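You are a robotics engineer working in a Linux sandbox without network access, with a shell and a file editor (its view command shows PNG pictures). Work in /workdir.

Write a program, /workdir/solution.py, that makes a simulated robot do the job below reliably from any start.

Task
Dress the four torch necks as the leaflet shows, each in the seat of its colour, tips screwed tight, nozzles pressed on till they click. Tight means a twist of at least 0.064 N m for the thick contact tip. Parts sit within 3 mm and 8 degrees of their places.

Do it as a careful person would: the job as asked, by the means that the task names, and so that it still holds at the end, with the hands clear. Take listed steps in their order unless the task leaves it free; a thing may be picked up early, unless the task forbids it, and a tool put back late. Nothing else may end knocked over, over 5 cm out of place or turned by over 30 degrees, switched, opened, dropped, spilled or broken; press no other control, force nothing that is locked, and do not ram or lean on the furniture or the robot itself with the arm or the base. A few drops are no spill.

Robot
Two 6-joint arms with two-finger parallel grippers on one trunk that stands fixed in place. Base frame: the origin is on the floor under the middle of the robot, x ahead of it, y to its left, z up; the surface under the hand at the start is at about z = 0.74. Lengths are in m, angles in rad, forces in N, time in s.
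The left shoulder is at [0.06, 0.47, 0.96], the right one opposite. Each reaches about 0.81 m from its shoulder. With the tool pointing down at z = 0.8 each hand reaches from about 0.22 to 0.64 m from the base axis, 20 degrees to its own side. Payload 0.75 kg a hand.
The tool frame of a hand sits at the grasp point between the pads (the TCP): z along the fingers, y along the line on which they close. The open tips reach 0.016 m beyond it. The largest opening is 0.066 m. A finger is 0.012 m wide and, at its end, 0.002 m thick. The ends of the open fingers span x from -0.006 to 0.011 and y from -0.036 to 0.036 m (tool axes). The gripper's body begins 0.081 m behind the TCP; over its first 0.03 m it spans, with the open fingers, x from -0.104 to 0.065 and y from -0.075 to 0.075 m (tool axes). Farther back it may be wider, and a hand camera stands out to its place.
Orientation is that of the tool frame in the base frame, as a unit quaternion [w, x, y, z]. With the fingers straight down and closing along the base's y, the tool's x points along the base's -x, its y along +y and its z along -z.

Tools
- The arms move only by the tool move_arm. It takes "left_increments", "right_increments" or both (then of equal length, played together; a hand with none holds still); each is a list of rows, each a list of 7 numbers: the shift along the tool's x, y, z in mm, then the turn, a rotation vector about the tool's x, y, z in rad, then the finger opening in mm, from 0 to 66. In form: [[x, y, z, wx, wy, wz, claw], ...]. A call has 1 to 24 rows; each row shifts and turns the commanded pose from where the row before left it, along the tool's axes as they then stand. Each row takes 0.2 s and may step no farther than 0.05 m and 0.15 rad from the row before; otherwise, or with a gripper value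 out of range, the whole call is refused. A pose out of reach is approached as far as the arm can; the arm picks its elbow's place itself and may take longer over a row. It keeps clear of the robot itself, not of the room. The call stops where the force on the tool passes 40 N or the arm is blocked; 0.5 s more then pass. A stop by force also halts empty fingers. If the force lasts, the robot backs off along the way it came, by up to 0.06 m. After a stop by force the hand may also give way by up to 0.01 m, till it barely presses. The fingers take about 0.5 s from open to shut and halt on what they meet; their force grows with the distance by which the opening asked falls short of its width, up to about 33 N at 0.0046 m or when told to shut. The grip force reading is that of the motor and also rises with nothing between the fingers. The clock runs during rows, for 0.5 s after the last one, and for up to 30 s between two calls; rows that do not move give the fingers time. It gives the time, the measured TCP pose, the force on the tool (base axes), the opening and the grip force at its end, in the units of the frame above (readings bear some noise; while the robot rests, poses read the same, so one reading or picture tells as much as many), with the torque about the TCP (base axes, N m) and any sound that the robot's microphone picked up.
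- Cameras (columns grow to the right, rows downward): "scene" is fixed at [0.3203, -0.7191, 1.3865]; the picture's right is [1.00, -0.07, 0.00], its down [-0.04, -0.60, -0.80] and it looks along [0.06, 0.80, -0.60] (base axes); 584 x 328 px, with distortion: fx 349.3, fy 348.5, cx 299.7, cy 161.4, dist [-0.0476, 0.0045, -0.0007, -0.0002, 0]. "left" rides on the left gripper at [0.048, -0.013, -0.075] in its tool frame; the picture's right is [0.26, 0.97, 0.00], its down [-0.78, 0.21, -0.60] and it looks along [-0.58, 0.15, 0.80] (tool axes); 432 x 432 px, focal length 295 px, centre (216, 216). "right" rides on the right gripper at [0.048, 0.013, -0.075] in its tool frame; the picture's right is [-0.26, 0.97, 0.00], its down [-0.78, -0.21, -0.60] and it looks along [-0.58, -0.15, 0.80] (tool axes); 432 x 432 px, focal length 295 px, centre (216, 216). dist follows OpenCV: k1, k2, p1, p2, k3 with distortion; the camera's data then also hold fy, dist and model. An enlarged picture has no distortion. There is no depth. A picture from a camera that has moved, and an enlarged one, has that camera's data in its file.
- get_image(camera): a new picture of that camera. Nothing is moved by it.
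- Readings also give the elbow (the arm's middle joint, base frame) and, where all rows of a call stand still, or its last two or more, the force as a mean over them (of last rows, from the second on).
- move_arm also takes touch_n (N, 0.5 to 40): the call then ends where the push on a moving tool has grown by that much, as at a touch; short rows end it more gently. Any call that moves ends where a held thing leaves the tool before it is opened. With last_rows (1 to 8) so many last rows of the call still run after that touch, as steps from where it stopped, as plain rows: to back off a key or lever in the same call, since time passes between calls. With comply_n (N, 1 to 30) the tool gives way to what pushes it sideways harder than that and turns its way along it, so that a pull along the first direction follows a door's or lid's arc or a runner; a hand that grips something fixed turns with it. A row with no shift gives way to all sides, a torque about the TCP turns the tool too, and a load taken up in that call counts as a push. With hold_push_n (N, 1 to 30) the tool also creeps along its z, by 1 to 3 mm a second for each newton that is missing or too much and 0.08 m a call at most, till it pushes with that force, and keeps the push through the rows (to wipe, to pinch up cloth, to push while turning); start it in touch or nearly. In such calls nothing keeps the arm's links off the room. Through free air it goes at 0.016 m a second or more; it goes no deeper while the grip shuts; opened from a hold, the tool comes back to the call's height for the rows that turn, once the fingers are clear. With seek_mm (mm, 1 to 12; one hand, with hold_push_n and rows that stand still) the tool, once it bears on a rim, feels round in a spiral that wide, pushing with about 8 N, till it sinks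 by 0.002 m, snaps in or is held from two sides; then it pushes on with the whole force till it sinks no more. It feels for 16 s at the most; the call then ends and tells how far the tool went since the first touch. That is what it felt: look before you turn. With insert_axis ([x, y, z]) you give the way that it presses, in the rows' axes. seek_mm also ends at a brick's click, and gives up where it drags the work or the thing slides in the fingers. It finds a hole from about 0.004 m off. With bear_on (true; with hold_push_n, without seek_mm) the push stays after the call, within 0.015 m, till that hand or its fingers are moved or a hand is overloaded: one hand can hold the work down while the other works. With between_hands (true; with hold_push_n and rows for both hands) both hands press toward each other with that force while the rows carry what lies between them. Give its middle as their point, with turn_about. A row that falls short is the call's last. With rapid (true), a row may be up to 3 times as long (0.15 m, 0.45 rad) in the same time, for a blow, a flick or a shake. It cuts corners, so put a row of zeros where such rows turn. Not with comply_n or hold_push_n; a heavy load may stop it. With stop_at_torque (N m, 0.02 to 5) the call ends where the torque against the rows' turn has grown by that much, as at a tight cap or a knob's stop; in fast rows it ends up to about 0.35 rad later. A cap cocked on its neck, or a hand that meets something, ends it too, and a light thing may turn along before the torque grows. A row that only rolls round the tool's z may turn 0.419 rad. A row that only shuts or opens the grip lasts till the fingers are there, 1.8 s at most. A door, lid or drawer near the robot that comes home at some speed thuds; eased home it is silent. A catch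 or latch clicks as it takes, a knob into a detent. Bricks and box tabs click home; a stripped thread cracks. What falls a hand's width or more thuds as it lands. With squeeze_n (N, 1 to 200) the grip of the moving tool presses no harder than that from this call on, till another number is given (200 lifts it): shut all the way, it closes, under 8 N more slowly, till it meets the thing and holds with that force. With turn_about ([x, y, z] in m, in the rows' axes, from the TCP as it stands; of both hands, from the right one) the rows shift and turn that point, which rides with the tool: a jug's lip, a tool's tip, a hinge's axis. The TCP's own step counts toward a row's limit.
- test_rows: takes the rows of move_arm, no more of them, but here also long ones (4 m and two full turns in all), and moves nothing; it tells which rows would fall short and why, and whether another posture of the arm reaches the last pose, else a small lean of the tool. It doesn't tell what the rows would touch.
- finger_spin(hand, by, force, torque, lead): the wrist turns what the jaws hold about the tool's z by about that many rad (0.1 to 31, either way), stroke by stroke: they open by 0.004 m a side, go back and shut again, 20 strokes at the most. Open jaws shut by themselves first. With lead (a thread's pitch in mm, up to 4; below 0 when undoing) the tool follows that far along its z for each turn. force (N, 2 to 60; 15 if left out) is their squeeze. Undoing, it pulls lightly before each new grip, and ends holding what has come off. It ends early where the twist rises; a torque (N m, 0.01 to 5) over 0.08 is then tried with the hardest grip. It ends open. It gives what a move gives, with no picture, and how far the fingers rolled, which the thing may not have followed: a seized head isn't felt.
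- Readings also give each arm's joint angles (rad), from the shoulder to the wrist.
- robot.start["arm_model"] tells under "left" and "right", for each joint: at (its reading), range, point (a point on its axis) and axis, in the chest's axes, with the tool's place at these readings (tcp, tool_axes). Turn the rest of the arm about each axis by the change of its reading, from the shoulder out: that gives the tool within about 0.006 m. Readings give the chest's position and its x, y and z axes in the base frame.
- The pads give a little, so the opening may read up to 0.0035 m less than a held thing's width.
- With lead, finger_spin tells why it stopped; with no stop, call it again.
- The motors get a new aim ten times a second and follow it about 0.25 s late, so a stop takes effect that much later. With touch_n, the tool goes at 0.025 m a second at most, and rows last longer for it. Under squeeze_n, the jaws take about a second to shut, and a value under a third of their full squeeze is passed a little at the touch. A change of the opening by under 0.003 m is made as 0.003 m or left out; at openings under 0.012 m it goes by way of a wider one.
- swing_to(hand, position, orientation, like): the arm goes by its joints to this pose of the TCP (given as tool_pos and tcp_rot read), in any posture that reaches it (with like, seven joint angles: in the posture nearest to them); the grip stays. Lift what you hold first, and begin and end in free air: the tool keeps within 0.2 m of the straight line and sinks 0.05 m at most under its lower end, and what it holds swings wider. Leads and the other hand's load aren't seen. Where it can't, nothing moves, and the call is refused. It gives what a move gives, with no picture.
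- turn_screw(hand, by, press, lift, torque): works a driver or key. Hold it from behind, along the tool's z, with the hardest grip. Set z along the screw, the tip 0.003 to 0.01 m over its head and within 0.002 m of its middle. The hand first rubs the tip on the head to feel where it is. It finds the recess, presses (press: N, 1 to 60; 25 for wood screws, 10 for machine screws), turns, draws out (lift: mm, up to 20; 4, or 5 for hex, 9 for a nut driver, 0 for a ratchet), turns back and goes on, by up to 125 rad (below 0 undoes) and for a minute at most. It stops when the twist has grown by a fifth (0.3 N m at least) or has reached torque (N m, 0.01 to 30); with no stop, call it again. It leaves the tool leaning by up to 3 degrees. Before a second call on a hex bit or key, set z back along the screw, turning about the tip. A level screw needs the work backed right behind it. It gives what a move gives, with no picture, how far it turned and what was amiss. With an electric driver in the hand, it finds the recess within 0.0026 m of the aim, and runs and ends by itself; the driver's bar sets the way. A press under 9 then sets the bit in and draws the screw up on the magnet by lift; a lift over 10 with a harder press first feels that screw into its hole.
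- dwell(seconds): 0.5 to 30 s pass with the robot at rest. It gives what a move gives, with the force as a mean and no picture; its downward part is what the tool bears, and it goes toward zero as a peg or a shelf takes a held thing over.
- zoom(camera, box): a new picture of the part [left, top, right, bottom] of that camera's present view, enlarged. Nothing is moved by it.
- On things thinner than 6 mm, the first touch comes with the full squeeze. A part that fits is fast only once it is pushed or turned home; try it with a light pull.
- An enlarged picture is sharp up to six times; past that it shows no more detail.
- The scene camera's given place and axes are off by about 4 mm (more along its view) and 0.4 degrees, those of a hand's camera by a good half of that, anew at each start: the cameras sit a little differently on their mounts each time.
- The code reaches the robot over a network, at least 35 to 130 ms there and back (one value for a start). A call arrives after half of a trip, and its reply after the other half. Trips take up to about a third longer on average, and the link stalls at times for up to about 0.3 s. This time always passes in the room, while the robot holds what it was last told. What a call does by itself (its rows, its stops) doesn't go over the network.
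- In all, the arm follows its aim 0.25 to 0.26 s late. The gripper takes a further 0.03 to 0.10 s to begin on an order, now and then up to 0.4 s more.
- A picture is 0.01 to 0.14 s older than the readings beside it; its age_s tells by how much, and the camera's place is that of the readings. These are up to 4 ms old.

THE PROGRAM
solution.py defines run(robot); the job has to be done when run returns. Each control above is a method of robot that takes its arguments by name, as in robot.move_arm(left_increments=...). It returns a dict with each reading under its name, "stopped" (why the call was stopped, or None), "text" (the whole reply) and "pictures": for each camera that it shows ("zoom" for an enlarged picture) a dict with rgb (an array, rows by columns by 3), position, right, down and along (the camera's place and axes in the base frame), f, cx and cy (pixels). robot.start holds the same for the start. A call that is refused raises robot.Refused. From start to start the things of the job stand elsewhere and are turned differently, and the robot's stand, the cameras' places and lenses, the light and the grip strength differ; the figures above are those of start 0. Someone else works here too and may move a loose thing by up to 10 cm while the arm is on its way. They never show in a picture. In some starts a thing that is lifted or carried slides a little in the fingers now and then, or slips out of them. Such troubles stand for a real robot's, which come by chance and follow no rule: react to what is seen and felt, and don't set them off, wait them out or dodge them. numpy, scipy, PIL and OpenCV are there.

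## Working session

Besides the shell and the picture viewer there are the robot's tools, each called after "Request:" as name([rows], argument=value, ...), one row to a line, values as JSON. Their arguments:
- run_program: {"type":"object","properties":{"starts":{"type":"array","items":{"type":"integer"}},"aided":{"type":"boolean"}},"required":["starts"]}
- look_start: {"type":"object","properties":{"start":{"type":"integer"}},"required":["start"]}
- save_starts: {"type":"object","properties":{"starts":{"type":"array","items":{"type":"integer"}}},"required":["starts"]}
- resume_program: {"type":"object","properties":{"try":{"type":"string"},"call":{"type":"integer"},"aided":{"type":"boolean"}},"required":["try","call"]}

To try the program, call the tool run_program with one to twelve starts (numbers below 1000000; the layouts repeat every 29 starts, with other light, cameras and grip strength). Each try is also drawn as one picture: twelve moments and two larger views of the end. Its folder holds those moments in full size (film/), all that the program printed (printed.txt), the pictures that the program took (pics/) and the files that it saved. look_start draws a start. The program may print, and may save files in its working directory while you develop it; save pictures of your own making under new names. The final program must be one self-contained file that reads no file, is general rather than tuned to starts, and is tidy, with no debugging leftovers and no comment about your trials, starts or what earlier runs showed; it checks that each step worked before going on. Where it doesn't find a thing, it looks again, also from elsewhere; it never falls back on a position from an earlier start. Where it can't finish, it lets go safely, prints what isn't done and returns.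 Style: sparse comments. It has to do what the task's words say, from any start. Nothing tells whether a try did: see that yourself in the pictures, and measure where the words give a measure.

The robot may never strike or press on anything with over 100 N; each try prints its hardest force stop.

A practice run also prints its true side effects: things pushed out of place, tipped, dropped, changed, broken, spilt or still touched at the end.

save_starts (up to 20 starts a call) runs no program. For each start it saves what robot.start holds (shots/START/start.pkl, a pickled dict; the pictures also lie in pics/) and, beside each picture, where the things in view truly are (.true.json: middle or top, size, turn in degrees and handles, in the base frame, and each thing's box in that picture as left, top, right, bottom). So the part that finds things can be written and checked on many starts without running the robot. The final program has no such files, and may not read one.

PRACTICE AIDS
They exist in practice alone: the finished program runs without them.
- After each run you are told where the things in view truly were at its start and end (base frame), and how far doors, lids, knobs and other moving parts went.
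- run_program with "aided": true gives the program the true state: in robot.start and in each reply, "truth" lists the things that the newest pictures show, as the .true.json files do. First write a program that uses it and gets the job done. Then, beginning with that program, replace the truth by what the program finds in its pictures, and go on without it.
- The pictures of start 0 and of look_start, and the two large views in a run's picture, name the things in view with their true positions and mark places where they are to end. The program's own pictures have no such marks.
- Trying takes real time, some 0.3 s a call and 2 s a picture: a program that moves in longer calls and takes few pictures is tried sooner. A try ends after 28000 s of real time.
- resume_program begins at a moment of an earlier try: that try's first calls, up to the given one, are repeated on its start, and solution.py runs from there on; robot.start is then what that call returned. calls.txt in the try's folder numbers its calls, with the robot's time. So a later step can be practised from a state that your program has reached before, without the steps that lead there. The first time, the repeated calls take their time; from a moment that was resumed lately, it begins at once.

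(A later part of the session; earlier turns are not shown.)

Request:
run_program(starts=[48,58,59,60,61,62,63,64,65,66,67,68])

```text
start 48: the program ran to its end; ended at 2654 s after 1430 calls; force stops 0; side effects: none; picture: runs/055_start48/film.png
truly, at the start (base frame, m): white torch neck middle [0.45, 0.115, 0.811], turned -70.0 degrees; insulator ring middle [0.277, 0.048, 0.745], turned 72.0 degrees; gas diffuser middle [0.462, -0.38, 0.749], turned -179.0 degrees; blue torch neck middle [0.31, 0.115, 0.811], turned -125.0 degrees; insulator ring middle [0.424, -0.143, 0.745], turned -5.0 degrees; gas diffuser middle [0.35, -0.29, 0.749], turned -54.0 degrees; red torch neck middle [0.52, 0.115, 0.811], turned -30.0 degrees; insulator ring middle [0.541, -0.048, 0.745], turned 1.0 degrees; gas diffuser middle [0.364, -0.342, 0.749], turned 124.0 degrees; green torch neck middle [0.38, 0.115, 0.811], turned -90.0 degrees; insulator ring middle [0.267, -0.013, 0.745], turned 146.0 degrees; gas diffuser middle [0.406, -0.087, 0.749], turned 19.0 degrees; thick contact tip middle [0.568, -0.103, 0.746], turned 29.0 degrees; wide gas nozzle middle [0.618, -0.362, 0.754], turned 33.0 degrees; thick contact tip middle [0.539, -0.148, 0.746], turned -126.0 degrees; wide gas nozzle middle [0.516, -0.4, 0.754], turned 104.0 degrees
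truly, at the end (base frame, m): white torch neck middle [0.475, -0.022, 0.819], turned -91.0 degrees; insulator ring middle [0.475, -0.022, 0.842], turned 58.0 degrees; gas diffuser middle [0.475, -0.022, 0.873], turned -88.0 degrees; blue torch neck middle [0.475, -0.094, 0.819], turned -91.0 degrees; red torch neck middle [0.475, -0.166, 0.819], turned -91.0 degrees; green torch neck middle [0.475, -0.238, 0.819], turned -91.0 degrees; insulator ring middle [0.475, -0.238, 0.842], turned 113.0 degrees; wide gas nozzle middle [0.475, -0.166, 0.88], turned -166.0 degrees; thick contact tip middle [0.475, -0.022, 0.895], turned 140.0 degrees; wide gas nozzle middle [0.475, -0.022, 0.88], turned -154.0 degrees; wide gas nozzle middle [0.475, -0.093, 0.881], turned -154.0 degrees; wide gas nozzle middle [0.476, -0.237, 0.881], turned -135.0 degrees; yellow roll box middle [0.285, -0.59, 0.755], turned -82.0 degrees; blue hose plug middle [0.245, 0.34, 0.747], turned -180.0 degrees; shipping label middle [0.5, -0.635, 0.815], turned -90.0 degrees; blue tip box middle [0.28, -0.688, 0.752], turned -96.0 degrees
All four necks are dressed.
cpu 143 calls 1430

start 58: the program ran to its end; ended at 3069 s after 1572 calls; force stops 0; side effects: none; picture: runs/055_start58/film.png
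truly, at the start (base frame, m): white torch neck middle [0.5, 0.265, 0.811], turned -70.0 degrees; insulator ring middle [0.629, 0.141, 0.745], turned 88.0 degrees; gas diffuser middle [0.594, -0.113, 0.749], turned -132.0 degrees; blue torch neck middle [0.36, 0.265, 0.811], turned -125.0 degrees; insulator ring middle [0.316, -0.09, 0.745], turned -31.0 degrees; gas diffuser middle [0.351, 0.038, 0.749], turned -39.0 degrees; red torch neck middle [0.57, 0.265, 0.811], turned -30.0 degrees; insulator ring middle [0.355, -0.016, 0.745], turned -119.0 degrees; gas diffuser middle [0.455, 0.087, 0.749], turned -87.0 degrees; green torch neck middle [0.43, 0.265, 0.811], turned -90.0 degrees; insulator ring middle [0.408, 0.147, 0.745], turned -70.0 degrees; gas diffuser middle [0.643, -0.193, 0.749], turned 53.0 degrees; thick contact tip middle [0.647, -0.102, 0.746], turned -142.0 degrees; wide gas nozzle middle [0.537, -0.258, 0.754], turned -117.0 degrees; thick contact tip middle [0.291, -0.023, 0.746], turned -13.0 degrees; wide gas nozzle middle [0.338, -0.29, 0.754], turned 27.0 degrees
truly, at the end (base frame, m): white torch neck middle [0.525, 0.128, 0.819], turned -91.0 degrees; insulator ring middle [0.525, -0.016, 0.842], turned 79.0 degrees; blue torch neck middle [0.525, 0.056, 0.819], turned 90.0 degrees; insulator ring middle [0.525, 0.056, 0.842], turned -1.0 degrees; red torch neck middle [0.525, -0.016, 0.819], turned -91.0 degrees; insulator ring middle [0.525, -0.088, 0.842], turned -131.0 degrees; green torch neck middle [0.525, -0.088, 0.819], turned 90.0 degrees; insulator ring middle [0.525, 0.128, 0.842], turned -27.0 degrees; thick contact tip middle [0.525, -0.088, 0.895], turned -130.0 degrees; wide gas nozzle middle [0.525, -0.088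, 0.88], turned -36.0 degrees; wide gas nozzle middle [0.525, -0.016, 0.88], turned -168.0 degrees; thick contact tip middle [0.525, 0.128, 0.895], turned 133.0 degrees; wide gas nozzle middle [0.525, 0.056, 0.88], turned -143.0 degrees; wide gas nozzle middle [0.525, 0.128, 0.88], turned 78.0 degrees; yellow roll box middle [0.335, -0.44, 0.755], turned -82.0 degrees; blue hose plug middle [0.295, 0.49, 0.747], turned -180.0 degrees
setback: the nozzle is not where it was seen
setback: stopped in row 5 (left hand): the held thing left the tool; the commanded pose is now the measured one
All four necks are dressed.
cpu 167 calls 1572

start 59: the program ran to its end; ended at 3109 s after 1768 calls; force stops 1, the hardest at 49 N; side effects: none; picture: runs/055_start59/film.png
truly, at the start (base frame, m): white torch neck middle [0.5, 0.215, 0.811], turned -70.0 degrees; insulator ring middle [0.597, 0.022, 0.745], turned -170.0 degrees; gas diffuser middle [0.44, -0.28, 0.749], turned -56.0 degrees; blue torch neck middle [0.36, 0.215, 0.811], turned -125.0 degrees; insulator ring middle [0.618, -0.08, 0.745], turned 0.0 degrees; gas diffuser middle [0.697, -0.266, 0.749], turned 134.0 degrees; red torch neck middle [0.57, 0.215, 0.811], turned -30.0 degrees; insulator ring middle [0.454, 0.078, 0.745], turned 2.0 degrees; gas diffuser middle [0.386, -0.167, 0.749], turned -89.0 degrees; green torch neck middle [0.43, 0.215, 0.811], turned -90.0 degrees; insulator ring middle [0.352, -0.271, 0.745], turned 18.0 degrees; gas diffuser middle [0.277, -0.351, 0.749], turned 30.0 degrees; thick contact tip middle [0.344, 0.281, 0.746], turned 11.0 degrees; wide gas nozzle middle [0.587, -0.143, 0.754], turned 109.0 degrees; thick contact tip middle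 [0.607, 0.157, 0.746], turned 24.0 degrees; wide gas nozzle middle [0.343, 0.094, 0.754], turned 117.0 degrees
truly, at the end (base frame, m): white torch neck middle [0.525, 0.078, 0.819], turned -91.0 degrees; insulator ring middle [0.526, -0.137, 0.842], turned 142.0 degrees; blue torch neck middle [0.525, 0.006, 0.819], turned -91.0 degrees; insulator ring middle [0.525, 0.006, 0.842], turned -34.0 degrees; red torch neck middle [0.525, -0.066, 0.819], turned 90.0 degrees; insulator ring middle [0.525, 0.079, 0.842], turned -45.0 degrees; green torch neck middle [0.525, -0.138, 0.819], turned -90.0 degrees; insulator ring middle [0.526, -0.066, 0.842], turned 148.0 degrees; wide gas nozzle middle [0.525, -0.138, 0.88], turned -20.0 degrees; thick contact tip middle [0.525, 0.078, 0.895], turned 142.0 degrees; wide gas nozzle middle [0.525, 0.078, 0.88], turned 145.0 degrees; wide gas nozzle middle [0.525, -0.065, 0.88], turned -85.0 degrees; thick contact tip middle [0.525, -0.138, 0.895], turned -146.0 degrees; wide gas nozzle middle [0.526, 0.007, 0.881], turned -175.0 degrees; yellow roll box middle [0.335, -0.49, 0.755], turned -82.0 degrees; blue hose plug middle [0.295, 0.441, 0.747], turned -180.0 degrees
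setback: the nozzle has slipped
setback: the nozzle is not where it was seen
setback: stopped in row 2 (left hand): the force on the tool passed its limit at 49 N (the readings are from after the stop); the commanded pose is now the measured one
setback: the nozzle is not where it was seen
All four necks are dressed.
cpu 166 calls 1768

start 60: the program ran to its end; ended at 2676 s after 1410 calls; force stops 0; side effects: none; picture: runs/055_start60/film.png
truly, at the start (base frame, m): white torch neck middle [0.45, 0.265, 0.811], turned -70.0 degrees; insulator ring middle [0.294, 0.054, 0.745], turned 19.0 degrees; gas diffuser middle [0.309, -0.252, 0.749], turned -55.0 degrees; blue torch neck middle [0.31, 0.265, 0.811], turned -125.0 degrees; insulator ring middle [0.415, 0.007, 0.745], turned -100.0 degrees; gas diffuser middle [0.325, -0.311, 0.749], turned 38.0 degrees; red torch neck middle [0.52, 0.265, 0.811], turned -30.0 degrees; insulator ring middle [0.432, 0.202, 0.745], turned -157.0 degrees; gas diffuser middle [0.412, 0.071, 0.749], turned 173.0 degrees; green torch neck middle [0.38, 0.265, 0.811], turned -90.0 degrees; insulator ring middle [0.265, -0.097, 0.745], turned -54.0 degrees; gas diffuser middle [0.266, -0.047, 0.749], turned -13.0 degrees; thick contact tip middle [0.595, 0.282, 0.746], turned -159.0 degrees; wide gas nozzle middle [0.571, -0.047, 0.754], turned -93.0 degrees; thick contact tip middle [0.569, -0.208, 0.746], turned -33.0 degrees; wide gas nozzle middle [0.274, -0.183, 0.754], turned -88.0 degrees
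truly, at the end (base frame, m): white torch neck middle [0.475, 0.128, 0.819], turned -91.0 degrees; insulator ring middle [0.475, -0.088, 0.842], turned 16.0 degrees; blue torch neck middle [0.475, 0.056, 0.819], turned 89.0 degrees; insulator ring middle [0.475, -0.016, 0.842], turned -115.0 degrees; red torch neck middle [0.475, -0.016, 0.819], turned 89.0 degrees; insulator ring middle [0.475, 0.128, 0.842], turned -90.0 degrees; green torch neck middle [0.475, -0.088, 0.819], turned 90.0 degrees; insulator ring middle [0.475, 0.057, 0.842], turned -27.0 degrees; wide gas nozzle middle [0.475, -0.015, 0.881], turned -106.0 degrees; thick contact tip middle [0.475, -0.088, 0.895], turned -124.0 degrees; wide gas nozzle middle [0.475, 0.056, 0.88], turned -158.0 degrees; thick contact tip middle [0.475, 0.128, 0.895], turned 111.0 degrees; wide gas nozzle middle [0.475, 0.127, 0.881], turned 125.0 degrees; wide gas nozzle middle [0.475, -0.088, 0.88], turned -134.0 degrees; yellow roll box middle [0.285, -0.44, 0.755], turned -82.0 degrees; blue tip box middle [0.28, -0.538, 0.752], turned -96.0 degrees
setback: the arm does not get there
setback: the arm does not get there
All four necks are dressed.
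cpu 195 calls 1410

start 61: the program ran to its end; ended at 2694 s after 1467 calls; force stops 0; side effects: none; picture: runs/055_start61/film.png
truly, at the start (base frame, m): white torch neck middle [0.5, 0.265, 0.811], turned -70.0 degrees; insulator ring middle [0.64, 0.127, 0.745], turned 4.0 degrees; gas diffuser middle [0.603, -0.168, 0.749], turned 12.0 degrees; blue torch neck middle [0.36, 0.265, 0.811], turned -125.0 degrees; insulator ring middle [0.507, 0.345, 0.745], turned -32.0 degrees; gas diffuser middle [0.34, -0.291, 0.749], turned 84.0 degrees; red torch neck middle [0.57, 0.265, 0.811], turned -30.0 degrees; insulator ring middle [0.596, 0.201, 0.745], turned 34.0 degrees; gas diffuser middle [0.344, -0.109, 0.749], turned 168.0 degrees; green torch neck middle [0.43, 0.265, 0.811], turned -90.0 degrees; insulator ring middle [0.455, 0.166, 0.745], turned 174.0 degrees; gas diffuser middle [0.461, 0.076, 0.749], turned 106.0 degrees; thick contact tip middle [0.328, 0.072, 0.746], turned 75.0 degrees; wide gas nozzle middle [0.419, -0.147, 0.754], turned 102.0 degrees; thick contact tip middle [0.291, -0.159, 0.746], turned 22.0 degrees; wide gas nozzle middle [0.639, -0.227, 0.754], turned 36.0 degrees
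truly, at the end (base frame, m): white torch neck middle [0.525, 0.128, 0.819], turned -91.0 degrees; insulator ring middle [0.525, -0.088, 0.842], turned 17.0 degrees; blue torch neck middle [0.525, 0.056, 0.819], turned -91.0 degrees; insulator ring middle [0.525, -0.016, 0.842], turned -30.0 degrees; red torch neck middle [0.525, -0.016, 0.819], turned -91.0 degrees; insulator ring middle [0.525, 0.128, 0.842], turned 48.0 degrees; green torch neck middle [0.525, -0.088, 0.819], turned 89.0 degrees; insulator ring middle [0.525, 0.056, 0.842], turned 89.0 degrees; thick contact tip middle [0.525, 0.128, 0.895], turned 138.0 degrees; wide gas nozzle middle [0.525, -0.088, 0.88], turned -138.0 degrees; thick contact tip middle [0.525, -0.088, 0.895], turned -139.0 degrees; wide gas nozzle middle [0.525, 0.056, 0.88], turned -149.0 degrees; wide gas nozzle middle [0.525, 0.128, 0.881], turned -138.0 degrees; thick contact tip middle [0.525, 0.056, 0.895], turned 128.0 degrees; wide gas nozzle middle [0.525, -0.016, 0.881], turned -160.0 degrees; yellow roll box middle [0.335, -0.44, 0.755], turned -82.0 degrees
setback: the nozzle has moved
All four necks are dressed.
cpu 119 calls 1467

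start 62: the program ran to its end; ended at 3255 s after 1530 calls; force stops 0; side effects: none; picture: runs/055_start62/film.png
truly, at the start (base frame, m): white torch neck middle [0.45, 0.115, 0.811], turned -70.0 degrees; insulator ring middle [0.274, -0.132, 0.745], turned -140.0 degrees; gas diffuser middle [0.493, -0.439, 0.749], turned -16.0 degrees; blue torch neck middle [0.31, 0.115, 0.811], turned -125.0 degrees; insulator ring middle [0.3, 0.008, 0.745], turned 74.0 degrees; gas diffuser middle [0.431, -0.332, 0.749], turned 0.0 degrees; red torch neck middle [0.52, 0.115, 0.811], turned -30.0 degrees; insulator ring middle [0.537, 0.049, 0.745], turned 165.0 degrees; gas diffuser middle [0.261, -0.377, 0.749], turned 105.0 degrees; green torch neck middle [0.38, 0.115, 0.811], turned -90.0 degrees; insulator ring middle [0.385, -0.407, 0.745], turned 107.0 degrees; gas diffuser middle [0.654, -0.308, 0.749], turned 106.0 degrees; wide gas nozzle middle [0.565, -0.313, 0.754], turned -169.0 degrees; thick contact tip middle [0.485, -0.347, 0.746], turned 4.0 degrees; wide gas nozzle middle [0.533, -0.249, 0.754], turned -8.0 degrees; thick contact tip middle [0.249, -0.269, 0.746], turned 5.0 degrees
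truly, at the end (base frame, m): white torch neck middle [0.475, -0.022, 0.819], turned -91.0 degrees; insulator ring middle [0.475, -0.238, 0.842], turned -66.0 degrees; blue torch neck middle [0.475, -0.094, 0.819], turned -90.0 degrees; insulator ring middle [0.475, -0.094, 0.842], turned 44.0 degrees; gas diffuser middle [0.475, -0.166, 0.873], turned 26.0 degrees; red torch neck middle [0.475, -0.166, 0.819], turned 89.0 degrees; insulator ring middle [0.475, -0.022, 0.842], turned -179.0 degrees; green torch neck middle [0.475, -0.238, 0.819], turned -91.0 degrees; insulator ring middle [0.475, -0.166, 0.842], turned -120.0 degrees; thick contact tip middle [0.475, -0.166, 0.895], turned 34.0 degrees; wide gas nozzle middle [0.474, -0.094, 0.881], turned -162.0 degrees; wide gas nozzle middle [0.475, -0.022, 0.88], turned 116.0 degrees; thick contact tip middle [0.475, -0.238, 0.895], turned -177.0 degrees; wide gas nozzle middle [0.475, -0.166, 0.88], turned -152.0 degrees; wide gas nozzle middle [0.476, -0.237, 0.881], turned -134.0 degrees; yellow roll box middle [0.285, -0.59, 0.755], turned -82.0 degrees
All four necks are dressed.
cpu 1055 calls 1530

start 63: the program ran to its end; ended at 2913 s after 1585 calls; force stops 0; side effects: none; picture: runs/055_start63/film.png
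truly, at the start (base frame, m): white torch neck middle [0.45, 0.365, 0.811], turned -70.0 degrees; insulator ring middle [0.247, 0.103, 0.745], turned 86.0 degrees; gas diffuser middle [0.415, 0.057, 0.749], turned 127.0 degrees; blue torch neck middle [0.31, 0.365, 0.811], turned -125.0 degrees; insulator ring middle [0.389, 0.289, 0.745], turned -117.0 degrees; gas diffuser middle [0.575, 0.151, 0.749], turned 164.0 degrees; red torch neck middle [0.52, 0.365, 0.811], turned -30.0 degrees; insulator ring middle [0.29, -0.02, 0.745], turned 61.0 degrees; gas diffuser middle [0.303, 0.209, 0.749], turned 60.0 degrees; green torch neck middle [0.38, 0.365, 0.811], turned -90.0 degrees; insulator ring middle [0.249, 0.257, 0.745], turned -115.0 degrees; gas diffuser middle [0.573, 0.193, 0.749], turned 98.0 degrees; thick contact tip middle [0.58, 0.328, 0.746], turned 62.0 degrees; wide gas nozzle middle [0.558, 0.02, 0.754], turned 23.0 degrees; thick contact tip middle [0.588, -0.098, 0.746], turned -82.0 degrees; wide gas nozzle middle [0.462, -0.073, 0.754], turned -26.0 degrees
truly, at the end (base frame, m): white torch neck middle [0.475, 0.228, 0.819], turned 89.0 degrees; insulator ring middle [0.475, 0.228, 0.842], turned 174.0 degrees; blue torch neck middle [0.475, 0.156, 0.819], turned 89.0 degrees; insulator ring middle [0.475, 0.156, 0.842], turned -46.0 degrees; red torch neck middle [0.475, 0.084, 0.819], turned 88.0 degrees; insulator ring middle [0.475, 0.084, 0.842], turned 57.0 degrees; green torch neck middle [0.475, 0.012, 0.819], turned 89.0 degrees; insulator ring middle [0.476, 0.012, 0.842], turned 29.0 degrees; thick contact tip middle [0.475, 0.084, 0.895], turned 134.0 degrees; wide gas nozzle middle [0.475, 0.156, 0.881], turned 164.0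 degrees; wide gas nozzle middle [0.476, 0.012, 0.881], turned -117.0 degrees; thick contact tip middle [0.475, 0.012, 0.895], turned -119.0 degrees; wide gas nozzle middle [0.475, 0.084, 0.881], turned -150.0 degrees; wide gas nozzle middle [0.476, 0.228, 0.881], turned -180.0 degrees; blue tip box middle [0.28, -0.438, 0.752], turned -96.0 degrees; orange nozzle box middle [0.375, -0.425, 0.755], turned -86.0 degrees
solution.py:1121: RuntimeWarning: invalid value encountered in scalar divide
  return np.exp(-((view.project(E[i, :3], view.arm.mount) - uv) * n).sum(1) ** 2 / 18).sum() / len(E)
setback: the hand has met something
setback: the hand has met something
setback: the hand has met something
setback: stopped in row 5 (left hand): the held thing left the tool; the commanded pose is now the measured one
setback: the nozzle is not where it was seen
All four necks are dressed.
cpu 173 calls 1585

start 64: the program ran to its end; ended at 2830 s after 1580 calls; force stops 0; side effects: none; picture: runs/055_start64/film.png
truly, at the start (base frame, m): white torch neck middle [0.5, 0.365, 0.811], turned -70.0 degrees; insulator ring middle [0.295, 0.425, 0.745], turned 98.0 degrees; gas diffuser middle [0.525, -0.117, 0.749], turned -36.0 degrees; blue torch neck middle [0.36, 0.365, 0.811], turned -125.0 degrees; insulator ring middle [0.45, 0.468, 0.745], turned 46.0 degrees; gas diffuser middle [0.404, -0.174, 0.749], turned 138.0 degrees; red torch neck middle [0.57, 0.365, 0.811], turned -30.0 degrees; insulator ring middle [0.617, 0.08, 0.745], turned -116.0 degrees; gas diffuser middle [0.358, -0.111, 0.749], turned 173.0 degrees; green torch neck middle [0.43, 0.365, 0.811], turned -90.0 degrees; insulator ring middle [0.366, 0.016, 0.745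], turned 165.0 degrees; gas diffuser middle [0.599, 0.029, 0.749], turned 113.0 degrees; thick contact tip middle [0.427, 0.008, 0.746], turned 140.0 degrees; wide gas nozzle middle [0.464, 0.043, 0.754], turned -90.0 degrees; thick contact tip middle [0.633, -0.056, 0.746], turned 73.0 degrees; wide gas nozzle middle [0.481, -0.083, 0.754], turned -99.0 degrees
truly, at the end (base frame, m): white torch neck middle [0.525, 0.228, 0.819], turned -92.0 degrees; insulator ring middle [0.525, 0.156, 0.842], turned -161.0 degrees; blue torch neck middle [0.525, 0.156, 0.819], turned -90.0 degrees; insulator ring middle [0.525, 0.012, 0.842], turned 9.0 degrees; red torch neck middle [0.525, 0.084, 0.819], turned 89.0 degrees; green torch neck middle [0.525, 0.012, 0.819], turned 88.0 degrees; insulator ring middle [0.525, 0.084, 0.842], turned 174.0 degrees; wide gas nozzle middle [0.525, 0.228, 0.881], turned 64.0 degrees; thick contact tip middle [0.525, 0.012, 0.895], turned -120.0 degrees; wide gas nozzle middle [0.525, 0.084, 0.88], turned 2.0 degrees; thick contact tip middle [0.525, 0.156, 0.895], turned 145.0 degrees; wide gas nozzle middle [0.525, 0.012, 0.881], turned -143.0 degrees; wide gas nozzle middle [0.525, 0.156, 0.88], turned 167.0 degrees; blue tip box middle [0.33, -0.438, 0.752], turned -96.0 degrees; yellow roll box middle [0.335, -0.34, 0.755], turned -82.0 degrees; blue hose plug middle [0.295, 0.59, 0.747], turned -180.0 degrees
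setback: the nozzle is not where it was seen
setback: the fingers have missed the tip
All four necks are dressed.
cpu 148 calls 1580

start 65: the program ran to its end; ended at 3109 s after 1752 calls; force stops 0; side effects: none; picture: runs/055_start65/film.png
truly, at the start (base frame, m): white torch neck middle [0.5, 0.265, 0.811], turned -70.0 degrees; insulator ring middle [0.454, -0.097, 0.745], turned -118.0 degrees; gas diffuser middle [0.608, -0.012, 0.749], turned 127.0 degrees; blue torch neck middle [0.36, 0.265, 0.811], turned -125.0 degrees; insulator ring middle [0.357, -0.131, 0.745], turned -166.0 degrees; gas diffuser middle [0.3, -0.047, 0.749], turned -46.0 degrees; red torch neck middle [0.57, 0.265, 0.811], turned -30.0 degrees; insulator ring middle [0.349, 0.175, 0.745], turned -31.0 degrees; gas diffuser middle [0.616, -0.226, 0.749], turned 46.0 degrees; green torch neck middle [0.43, 0.265, 0.811], turned -90.0 degrees; insulator ring middle [0.297, -0.248, 0.745], turned 4.0 degrees; gas diffuser middle [0.599, -0.182, 0.749], turned 146.0 degrees; thick contact tip middle [0.634, 0.261, 0.746], turned -65.0 degrees; wide gas nozzle middle [0.589, -0.082, 0.754], turned -15.0 degrees; thick contact tip middle [0.483, 0.211, 0.746], turned 133.0 degrees; wide gas nozzle middle [0.737, -0.266, 0.754], turned 20.0 degrees
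truly, at the end (base frame, m): white torch neck middle [0.525, 0.128, 0.819], turned -90.0 degrees; insulator ring middle [0.525, -0.016, 0.842], turned -31.0 degrees; blue torch neck middle [0.525, 0.056, 0.819], turned 89.0 degrees; insulator ring middle [0.525, 0.056, 0.842], turned 177.0 degrees; red torch neck middle [0.525, -0.016, 0.819], turned -91.0 degrees; insulator ring middle [0.525, 0.128, 0.842], turned 22.0 degrees; green torch neck middle [0.525, -0.088, 0.819], turned 89.0 degrees; insulator ring middle [0.525, -0.088, 0.842], turned -127.0 degrees; wide gas nozzle middle [0.525, -0.088, 0.881], turned -157.0 degrees; thick contact tip middle [0.525, 0.128, 0.895], turned -156.0 degrees; wide gas nozzle middle [0.525, 0.128, 0.88], turned 130.0 degrees; thick contact tip middle [0.525, -0.088, 0.895], turned -141.0 degrees; wide gas nozzle middle [0.525, -0.016, 0.88], turned -145.0 degrees; wide gas nozzle middle [0.525, 0.056, 0.881], turned 175.0 degrees; yellow roll box middle [0.335, -0.44, 0.755], turned -82.0 degrees; blue tip box middle [0.33, -0.538, 0.752], turned -96.0 degrees
setback: the nozzle has slipped
setback: the nozzle is not where it was seen
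setback: the ring does not go onto the red seat
setback: the ring does not go onto the red seat
setback: stopped in row 6 (left hand): the held thing left the tool; the commanded pose is now the measured one
All four necks are dressed.
cpu 236 calls 1752

start 66: the program ran to its end; ended at 3149 s after 1693 calls; force stops 0; side effects: none; picture: runs/055_start66/film.png
truly, at the start (base frame, m): white torch neck middle [0.5, 0.315, 0.811], turned -70.0 degrees; insulator ring middle [0.568, 0.436, 0.745], turned 24.0 degrees; gas diffuser middle [0.329, 0.111, 0.749], turned -51.0 degrees; blue torch neck middle [0.36, 0.315, 0.811], turned -125.0 degrees; insulator ring middle [0.377, 0.411, 0.745], turned 41.0 degrees; gas diffuser middle [0.364, 0.056, 0.749], turned 15.0 degrees; red torch neck middle [0.57, 0.315, 0.811], turned -30.0 degrees; insulator ring middle [0.594, 0.137, 0.745], turned 92.0 degrees; gas diffuser middle [0.28, 0.01, 0.749], turned -18.0 degrees; green torch neck middle [0.43, 0.315, 0.811], turned -90.0 degrees; insulator ring middle [0.583, -0.069, 0.745], turned 80.0 degrees; gas diffuser middle [0.595, 0.071, 0.749], turned -110.0 degrees; thick contact tip middle [0.454, 0.352, 0.746], turned 71.0 degrees; wide gas nozzle middle [0.376, -0.08, 0.754], turned 131.0 degrees; thick contact tip middle [0.344, -0.009, 0.746], turned 123.0 degrees; wide gas nozzle middle [0.391, -0.181, 0.754], turned -121.0 degrees
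truly, at the end (base frame, m): white torch neck middle [0.525, 0.178, 0.819], turned -91.0 degrees; insulator ring middle [0.525, 0.106, 0.842], turned -32.0 degrees; blue torch neck middle [0.525, 0.106, 0.819], turned -91.0 degrees; insulator ring middle [0.525, 0.178, 0.842], turned 154.0 degrees; red torch neck middle [0.525, 0.034, 0.819], turned 89.0 degrees; insulator ring middle [0.526, 0.034, 0.842], turned -151.0 degrees; green torch neck middle [0.525, -0.038, 0.819], turned 89.0 degrees; insulator ring middle [0.525, -0.038, 0.842], turned -63.0 degrees; wide gas nozzle middle [0.525, 0.177, 0.881], turned -128.0 degrees; thick contact tip middle [0.525, -0.038, 0.895], turned -127.0 degrees; wide gas nozzle middle [0.525, 0.106, 0.881], turned -152.0 degrees; wide gas nozzle middle [0.525, 0.034, 0.88], turned -152.0 degrees; wide gas nozzle middle [0.525, -0.038, 0.88], turned -153.0 degrees; blue tip box middle [0.33, -0.488, 0.752], turned -96.0 degrees; yellow roll box middle [0.335, -0.39, 0.755], turned -82.0 degrees; yellow hose plug middle [0.34, 0.54, 0.747], turned -180.0 degrees
All four necks are dressed.
cpu 228 calls 1693

start 67: the program ran to its end; ended at 6740 s after 2766 calls; force stops 0; side effects: none; picture: runs/055_start67/film.png
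truly, at the start (base frame, m): white torch neck middle [0.5, 0.065, 0.811], turned -70.0 degrees; insulator ring middle [0.46, -0.047, 0.745], turned -167.0 degrees; gas diffuser middle [0.416, -0.316, 0.749], turned -74.0 degrees; blue torch neck middle [0.36, 0.065, 0.811], turned -125.0 degrees; insulator ring middle [0.316, -0.01, 0.745], turned -49.0 degrees; gas diffuser middle [0.598, -0.3, 0.749], turned -29.0 degrees; red torch neck middle [0.57, 0.065, 0.811], turned -30.0 degrees; insulator ring middle [0.352, -0.266, 0.745], turned -69.0 degrees; gas diffuser middle [0.595, -0.151, 0.749], turned -33.0 degrees; green torch neck middle [0.43, 0.065, 0.811], turned -90.0 degrees; insulator ring middle [0.423, -0.391, 0.745], turned 96.0 degrees; gas diffuser middle [0.551, -0.428, 0.749], turned -10.0 degrees; thick contact tip middle [0.435, 0.156, 0.746], turned -13.0 degrees; wide gas nozzle middle [0.488, -0.484, 0.754], turned -175.0 degrees; thick contact tip middle [0.379, -0.051, 0.746], turned 120.0 degrees; wide gas nozzle middle [0.323, -0.18, 0.754], turned -171.0 degrees
truly, at the end (base frame, m): insulator ring middle [0.525, -0.144, 0.842], turned -156.0 degrees; blue torch neck middle [0.525, -0.144, 0.819], turned -91.0 degrees; red torch neck middle [0.525, -0.216, 0.819], turned -91.0 degrees; insulator ring middle [0.525, -0.288, 0.842], turned 29.0 degrees; green torch neck middle [0.525, -0.288, 0.819], turned -91.0 degrees; insulator ring middle [0.526, -0.216, 0.842], turned -89.0 degrees; wide gas nozzle middle [0.525, -0.288, 0.88], turned -161.0 degrees; wide gas nozzle middle [0.526, -0.144, 0.881], turned 175.0 degrees; wide gas nozzle middle [0.525, -0.215, 0.881], turned -160.0 degrees; wide gas nozzle middle [0.475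, -0.208, 0.754], turned -3.0 degrees; yellow roll box middle [0.335, -0.64, 0.755], turned -82.0 degrees; black signal plug middle [0.43, 0.291, 0.747], turned 178.0 degrees; blue tip box middle [0.33, -0.738, 0.752], turned -96.0 degrees; orange nozzle box middle [0.425, -0.725, 0.755], turned -86.0 degrees; shipping label middle [0.55, -0.685, 0.815], turned -90.0 degrees
setback: stopped in row 7 (right hand): the held thing left the tool; the commanded pose is now the measured one
setback: the nozzle is not where it was seen
giving up: the work does not get on
Not done: the nozzle on the white seat
cpu 2511 calls 2766

start 68: the program ran to its end; ended at 2864 s after 1507 calls; force stops 0; side effects: none; picture: runs/055_start68/film.png
truly, at the start (base frame, m): white torch neck middle [0.45, 0.365, 0.811], turned -70.0 degrees; insulator ring middle [0.267, -0.088, 0.745], turned 29.0 degrees; gas diffuser middle [0.363, -0.187, 0.749], turned 11.0 degrees; blue torch neck middle [0.31, 0.365, 0.811], turned -125.0 degrees; insulator ring middle [0.38, 0.287, 0.745], turned -1.0 degrees; gas diffuser middle [0.301, 0.18, 0.749], turned 121.0 degrees; red torch neck middle [0.52, 0.365, 0.811], turned -30.0 degrees; insulator ring middle [0.604, 0.31, 0.745], turned -80.0 degrees; gas diffuser middle [0.332, -0.111, 0.749], turned 140.0 degrees; green torch neck middle [0.38, 0.365, 0.811], turned -90.0 degrees; insulator ring middle [0.391, 0.029, 0.745], turned 13.0 degrees; gas diffuser middle [0.606, 0.195, 0.749], turned -114.0 degrees; thick contact tip middle [0.267, 0.425, 0.746], turned 7.0 degrees; wide gas nozzle middle [0.366, -0.04, 0.754], turned -17.0 degrees; thick contact tip middle [0.441, -0.103, 0.746], turned -7.0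 degrees; wide gas nozzle middle [0.577, -0.045, 0.754], turned 30.0 degrees
truly, at the end (base frame, m): white torch neck middle [0.475, 0.228, 0.819], turned -91.0 degrees; insulator ring middle [0.475, 0.228, 0.842], turned 58.0 degrees; blue torch neck middle [0.475, 0.156, 0.819], turned -91.0 degrees; insulator ring middle [0.475, 0.157, 0.842], turned 87.0 degrees; red torch neck middle [0.475, 0.084, 0.819], turned -90.0 degrees; insulator ring middle [0.475, 0.085, 0.842], turned -152.0 degrees; green torch neck middle [0.475, 0.012, 0.819], turned 89.0 degrees; insulator ring middle [0.475, 0.012, 0.842], turned -7.0 degrees; thick contact tip middle [0.475, 0.156, 0.895], turned 155.0 degrees; wide gas nozzle middle [0.475, 0.156, 0.88], turned 154.0 degrees; thick contact tip middle [0.475, 0.012, 0.895], turned -128.0 degrees; wide gas nozzle middle [0.475, 0.084, 0.88], turned -158.0 degrees; wide gas nozzle middle [0.476, 0.012, 0.881], turned -96.0 degrees; wide gas nozzle middle [0.476, 0.228, 0.881], turned -45.0 degrees; blue tip box middle [0.28, -0.438, 0.752], turned -96.0 degrees; orange nozzle box middle [0.375, -0.425, 0.755], turned -86.0 degrees
setback: stopped in row 6 (left hand): the held thing left the tool; the commanded pose is now the measured one
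All four necks are dressed.
cpu 452 calls 1507
```

```bash
cd /workdir; R=runs/055_start67; grep -n "SETBACK\|DRAG\|SETDOWN\|TAKE.*nozzle\|INSPECT nozzle" $R/notes.txt | cut -c1-210 | tail -75 | head -48
```

```text
33:#84 190 SETDOWN diffuser
44:#111 288 SETDOWN tip
283:#1087 2082 SETDOWN tip
311:#1255 2434 TAKE nozzle [ -36. -304.  754.] right cost 0.0 tilt 10 az -175 op 35 skew 0.0 q [-2 40 91  1 60 -4]
322:#1284 2473 TAKE nozzle [-185. -276.  754.] right cost 0.0 tilt 10 az -171 op 35 skew 0.0 q [  3  22 128   1  41  -3]
333:#1312 2513 TAKE nozzle [-202.    2.  754.] right cost 0.0 tilt 5 az 5 op 35 skew 0.0 q [ 49  28 114  -4  36  50]
335:#1323 2532 !! SETBACK stopped in row 7 (right hand): the held thing left the tool; the commanded pose is now the measured one < send follow glide take fetch
339:#1325 2535 TAKE nozzle [-202.    1.  754.] right cost 0.0 tilt 5 az 5 op 35 skew 0.0 q [ 49  28 114  -4  36  51]
341:#1327 2536 !! SETBACK the nozzle is not where it was seen < lose refit reach_for take fetch
349:#1376 2619 TAKE nozzle [-224.   10.  754.] right cost 0.0 tilt 22 az 178 op 35 skew 0.0 q [42 37 99 20 62 36]
360:#1407 2665 DRAG nozzle [-55. -28. 754.] right cost 2.8 tilt 34 az 0 op 0 skew 0.0 q [ 40  33 108 -61  26   8] from [-43. -28. 767.] to [-58. -28. 764.]
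363:#1430 2737 DRAG nozzle [-53. -28. 754.] right cost 2.9 tilt 47 az 60 op 0 skew 0.0 q [ 20  33 117 -70 -28 -18] from [-47. -28. 770.] to [-62. -27. 767.]
366:#1456 2819 DRAG nozzle [-49. -29. 754.] right cost 2.9 tilt 53 az 45 op 0 skew 0.0 q [ 22  32 125 -33 -31 -12] from [-44. -45. 772.] to [-72. -41. 769.]
369:#1481 2900 DRAG nozzle [-51. -29. 754.] right cost 3.1 tilt 53 az 45 op 0 skew 0.0 q [ 22  32 125 -32 -31 -13] from [-45. -44. 772.] to [-59. -43. 769.]
372:#1509 2983 DRAG nozzle [-50. -29. 754.] right cost 3.3 tilt 63 az 30 op 0 skew 0.0 q [ 29  37 131   2 -50 121] from [-50. -44. 773.] to [-65. -43. 770.]
375:#1535 3060 DRAG nozzle [-51. -28. 754.] right cost 3.2 tilt 63 az 30 op 0 skew 0.0 q [ 30  37 131   2 -50 121] from [-51. -43. 773.] to [-66. -42. 770.]
378:#1558 3133 DRAG nozzle [-51. -28. 754.] right cost 3.2 tilt 53 az 30 op 0 skew 0.0 q [ 30  32 127   3 -30 -59] from [-44. -43. 770.] to [-59. -43. 767.]
381:#1585 3217 DRAG nozzle [-46. -29. 754.] right cost 2.7 tilt 63 az 30 op 0 skew 0.0 q [ 29  37 130   2 -49 121] from [-48. -44. 773.] to [-76. -39. 770.]
384:#1611 3295 DRAG nozzle [-51. -28. 754.] right cost 3.2 tilt 53 az 30 op 0 skew 0.0 q [ 30  32 127   3 -30 -59] from [-45. -43. 770.] to [-60. -43. 767.]
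387:#1637 3376 DRAG nozzle [-51. -30. 754.] right cost 3.2 tilt 53 az 30 op 0 skew 0.0 q [ 30  32 127   3 -30 -59] from [-45. -45. 770.] to [-60. -44. 767.]
390:#1665 3460 DRAG nozzle [-51. -29. 754.] right cost 3.3 tilt 63 az 30 op 0 skew 0.0 q [ 29  37 131   2 -50 121] from [-51. -44. 773.] to [-66. -43. 770.]
393:#1690 3535 DRAG nozzle [-51. -28. 754.] right cost 3.2 tilt 63 az 30 op 0 skew 0.0 q [ 30  37 131   2 -50 121] from [-51. -43. 773.] to [-66. -42. 770.]
396:#1718 3609 DRAG nozzle [-50. -28. 754.] right cost 3.3 tilt 63 az 30 op 0 skew 0.0 q [ 30  37 131   2 -50 121] from [-51. -43. 773.] to [-66. -42. 770.]
399:#1746 3685 DRAG nozzle [-50. -28. 754.] right cost 3.3 tilt 63 az 30 op 0 skew 0.0 q [ 30  37 131   2 -50 121] from [-51. -43. 773.] to [-66. -42. 770.]
402:#1775 3767 DRAG nozzle [-50. -28. 754.] right cost 3.3 tilt 63 az 30 op 0 skew 0.0 q [ 30  37 131   2 -50 121] from [-51. -43. 773.] to [-66. -42. 770.]
405:#1802 3846 DRAG nozzle [-50. -28. 754.] right cost 3.3 tilt 63 az 30 op 0 skew 0.0 q [ 30  37 131   2 -50 121] from [-51. -43. 773.] to [-66. -42. 770.]
408:#1828 3922 DRAG nozzle [-51. -28. 754.] right cost 3.2 tilt 53 az 30 op 0 skew 0.0 q [ 30  32 127   3 -30 -59] from [-44. -43. 770.] to [-59. -43. 767.]
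411:#1854 4003 DRAG nozzle [-50. -29. 754.] right cost 3.3 tilt 63 az 30 op 0 skew 0.0 q [ 29  37 131   2 -50 121] from [-51. -44. 773.] to [-66. -43. 770.]
414:#1876 4076 DRAG nozzle [-51. -29. 754.] right cost 3.2 tilt 53 az 30 op 0 skew 0.0 q [ 30  32 127   3 -30 -59] from [-44. -44. 770.] to [-59. -43. 767.]
417:#1905 4160 DRAG nozzle [-51. -29. 754.] right cost 3.3 tilt 63 az 30 op 0 skew 0.0 q [ 29  37 131   2 -50 121] from [-51. -44. 773.] to [-66. -43. 770.]
420:#1929 4235 DRAG nozzle [-50. -29. 754.] right cost 3.3 tilt 63 az 30 op 0 skew 0.0 q [ 30  37 131   2 -50 121] from [-51. -43. 773.] to [-65. -43. 770.]
423:#1952 4309 DRAG nozzle [-50. -28. 754.] right cost 3.3 tilt 63 az 30 op 0 skew 0.0 q [ 30  37 131   2 -50 121] from [-51. -43. 773.] to [-66. -42. 770.]
426:#1975 4382 DRAG nozzle [-51. -29. 754.] right cost 3.2 tilt 53 az 30 op 0 skew 0.0 q [ 30  32 127   3 -30 -59] from [-45. -44. 770.] to [-60. -43. 767.]
429:#2001 4464 DRAG nozzle [-51. -29. 754.] right cost 3.2 tilt 53 az 30 op 0 skew 0.0 q [ 30  32 127   3 -30 -59] from [-45. -44. 770.] to [-59. -43. 767.]
432:#2028 4547 DRAG nozzle [-51. -29. 754.] right cost 3.2 tilt 53 az 30 op 0 skew 0.0 q [ 30  32 127   3 -30 -59] from [-44. -44. 770.] to [-59. -43. 767.]
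435:#2054 4627 DRAG nozzle [-50. -29. 754.] right cost 3.3 tilt 63 az 30 op 0 skew 0.0 q [ 29  37 131   2 -50 121] from [-51. -44. 773.] to [-66. -43. 770.]
438:#2081 4705 DRAG nozzle [-51. -29. 754.] right cost 3.2 tilt 53 az 30 op 0 skew 0.0 q [ 30  32 127   3 -30 -59] from [-44. -44. 770.] to [-59. -43. 767.]
441:#2110 4790 DRAG nozzle [-50. -29. 754.] right cost 3.3 tilt 63 az 30 op 0 skew 0.0 q [ 29  37 131   2 -50 121] from [-51. -44. 773.] to [-66. -43. 770.]
444:#2138 4868 DRAG nozzle [-51. -29. 754.] right cost 3.2 tilt 53 az 30 op 0 skew 0.0 q [ 30  32 127   3 -30 -59] from [-44. -44. 770.] to [-59. -43. 767.]
447:#2167 4952 DRAG nozzle [-50. -29. 754.] right cost 3.3 tilt 63 az 30 op 0 skew 0.0 q [ 30  37 131   2 -50 121] from [-51. -43. 773.] to [-66. -43. 770.]
450:#2193 5028 DRAG nozzle [-51. -28. 754.] right cost 3.2 tilt 53 az 30 op 0 skew 0.0 q [ 30  32 127   3 -30 -59] from [-44. -44. 770.] to [-59. -43. 767.]
453:#2220 5111 DRAG nozzle [-50. -29. 754.] right cost 3.3 tilt 63 az 30 op 0 skew 0.0 q [ 29  37 131   2 -50 121] from [-51. -44. 773.] to [-66. -43. 770.]
456:#2248 5190 DRAG nozzle [-51. -28. 754.] right cost 3.2 tilt 53 az 30 op 0 skew 0.0 q [ 30  32 127   3 -30 -59] from [-44. -44. 770.] to [-59. -43. 767.]
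459:#2275 5274 DRAG nozzle [-50. -29. 754.] right cost 3.3 tilt 63 az 30 op 0 skew 0.0 q [ 29  37 131   2 -50 121] from [-51. -44. 773.] to [-66. -43. 770.]
462:#2303 5353 DRAG nozzle [-51. -29. 754.] right cost 3.2 tilt 53 az 30 op 0 skew 0.0 q [ 30  32 127   3 -30 -59] from [-44. -44. 770.] to [-59. -43. 767.]
465:#2331 5439 DRAG nozzle [-50. -29. 754.] right cost 3.3 tilt 63 az 30 op 0 skew 0.0 q [ 30  37 131   2 -50 121] from [-50. -43. 773.] to [-65. -43. 770.]
468:#2355 5513 DRAG nozzle [-51. -29. 754.] right cost 3.2 tilt 53 az 30 op 0 skew 0.0 q [ 30  32 127   3 -30 -59] from [-45. -44. 770.] to [-60. -43. 767.]
471:#2385 5600 DRAG nozzle [-51. -29. 754.] right cost 3.2 tilt 53 az 30 op 0 skew 0.0 q [ 30  32 127   3 -30 -59] from [-44. -44. 770.] to [-59. -43. 767.]
```

```bash
cd /workdir && R=runs/055_start62; grep -n "SETBACK\|DRAG\|SETDOWN" $R/notes.txt | cut -c1-210 | head -20; echo; R=runs/055_start63; grep -B6 -A1 "SETBACK" $R/notes.txt | cut -c1-190 | head -64
```

```text
33:#86 173 SETDOWN nozzle
45:#112 213 SETDOWN tip
54:#129 274 DRAG tip [ 50.  26. 746.] right cost 2.9 tilt 26 az 90 op 0 skew 0.0 q [30 56 59 31 54 20] from [ 55.  40. 752.] to [ 95.  24. 749.]
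60:#155 376 DRAG tip [ 50.  26. 746.] right cost 2.9 tilt 26 az 75 op 0 skew 0.0 q [32 52 67 28 44  5] from [ 55.  40. 754.] to [ 95.  24. 751.]
63:#177 443 DRAG tip [ 50.  25. 746.] right cost 2.9 tilt 26 az 75 op 0 skew 0.0 q [32 52 67 28 44  5] from [ 55.  40. 754.] to [ 95.  24. 751.]
69:#202 549 DRAG tip [ 50.  26. 746.] right cost 2.9 tilt 26 az 75 op 0 skew 0.0 q [32 52 67 28 44  5] from [ 56.  40. 754.] to [ 95.  24. 751.]
75:#227 653 DRAG tip [ 51.  25. 746.] right cost 2.8 tilt 26 az 75 op 0 skew 0.0 q [32 52 67 28 44  5] from [ 55.  40. 751.] to [ 95.  24. 748.]
81:#253 758 DRAG tip [ 53.  24. 746.] right cost 2.5 tilt 26 az 75 op 0 skew 0.0 q [31 53 67 28 44  5] from [ 57.  39. 751.] to [ 83.  29. 748.]
90:#294 910 SETDOWN tip

#248 490   hand neck 0.71/726 [ -1.6   0.8  -1.3  -6.  -14.4   0.6] 
#249 490   hand neck 0.70/759 [ 0.   0.  -0.2  5.6  0.5 68.8] yaw 63.4
#249 490   locate target 0.43/154 [0.5 0.  0.6]
#257 508   sink [-1.1  1.  -3.5] F [-6.6, 6.2, 0.8] op 0.0242
#259 516   seek [ -0.8   3.1 -17.9] F [-6.3, 5.9, -3.2]
#260 517   letgo [  0. -36. 752.] err [ 0.4  1.9 -2.4] op 0.0238 clicks 0
#263 521 !! SETBACK the hand has met something < follow glide withdraw let_go push_home
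#263 521 RECOVER
#265 524 !! SETBACK the hand has met something < follow glide withdraw recover persist
#265 524 RECOVER
#267 527 !! SETBACK the hand has met something < follow glide withdraw recover persist
#267 527 RECOVER
--
#1430 2677   sink [ 1.5 -1.2 -4. ] F [-1.8, -3.3, 0.5] op 0.0269
#1435 2684   letgo [  0. -36. 847.] err [-0.5  0.4 -0.9] op 0.0269 clicks 1
#1439 2686   locate target 0.89/215 [-0.2  0.7 -0.1]
#1439 2686   confirm nozzle 0.85/506 proud 0.32 home True
#1439 2686 TAKE nozzle [-210. -214.  754.] left cost 0.0 tilt 22 az -99 op 35 skew 0.0 q [ -67   54   65  -14   45 -139]
#1443 2700   table nozzle 0.39/246 [-0.1 -0.4  6.5]
#1453 2713 !! SETBACK stopped in row 5 (left hand): the held thing left the tool; the commanded pose is now the measured one < send follow glide take fetch
#1453 2713   letgo [-215. -248.  754.] err [ 0.8  0.7 41.4] op 0.0 clicks 0
#1455 2716   width 26.5
#1455 2716 RECOVER
#1455 2716 TAKE nozzle [-210. -215.  754.] left cost 0.0 tilt 22 az -99 op 35 skew 0.0 q [ -67   54   65  -14   45 -140]
#1457 2717   table nozzle 0.23/248 [ -1.7  -6.3 -32.8]
#1457 2717 !! SETBACK the nozzle is not where it was seen < lose refit reach_for take fetch
#1457 2717   width 26.5
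```

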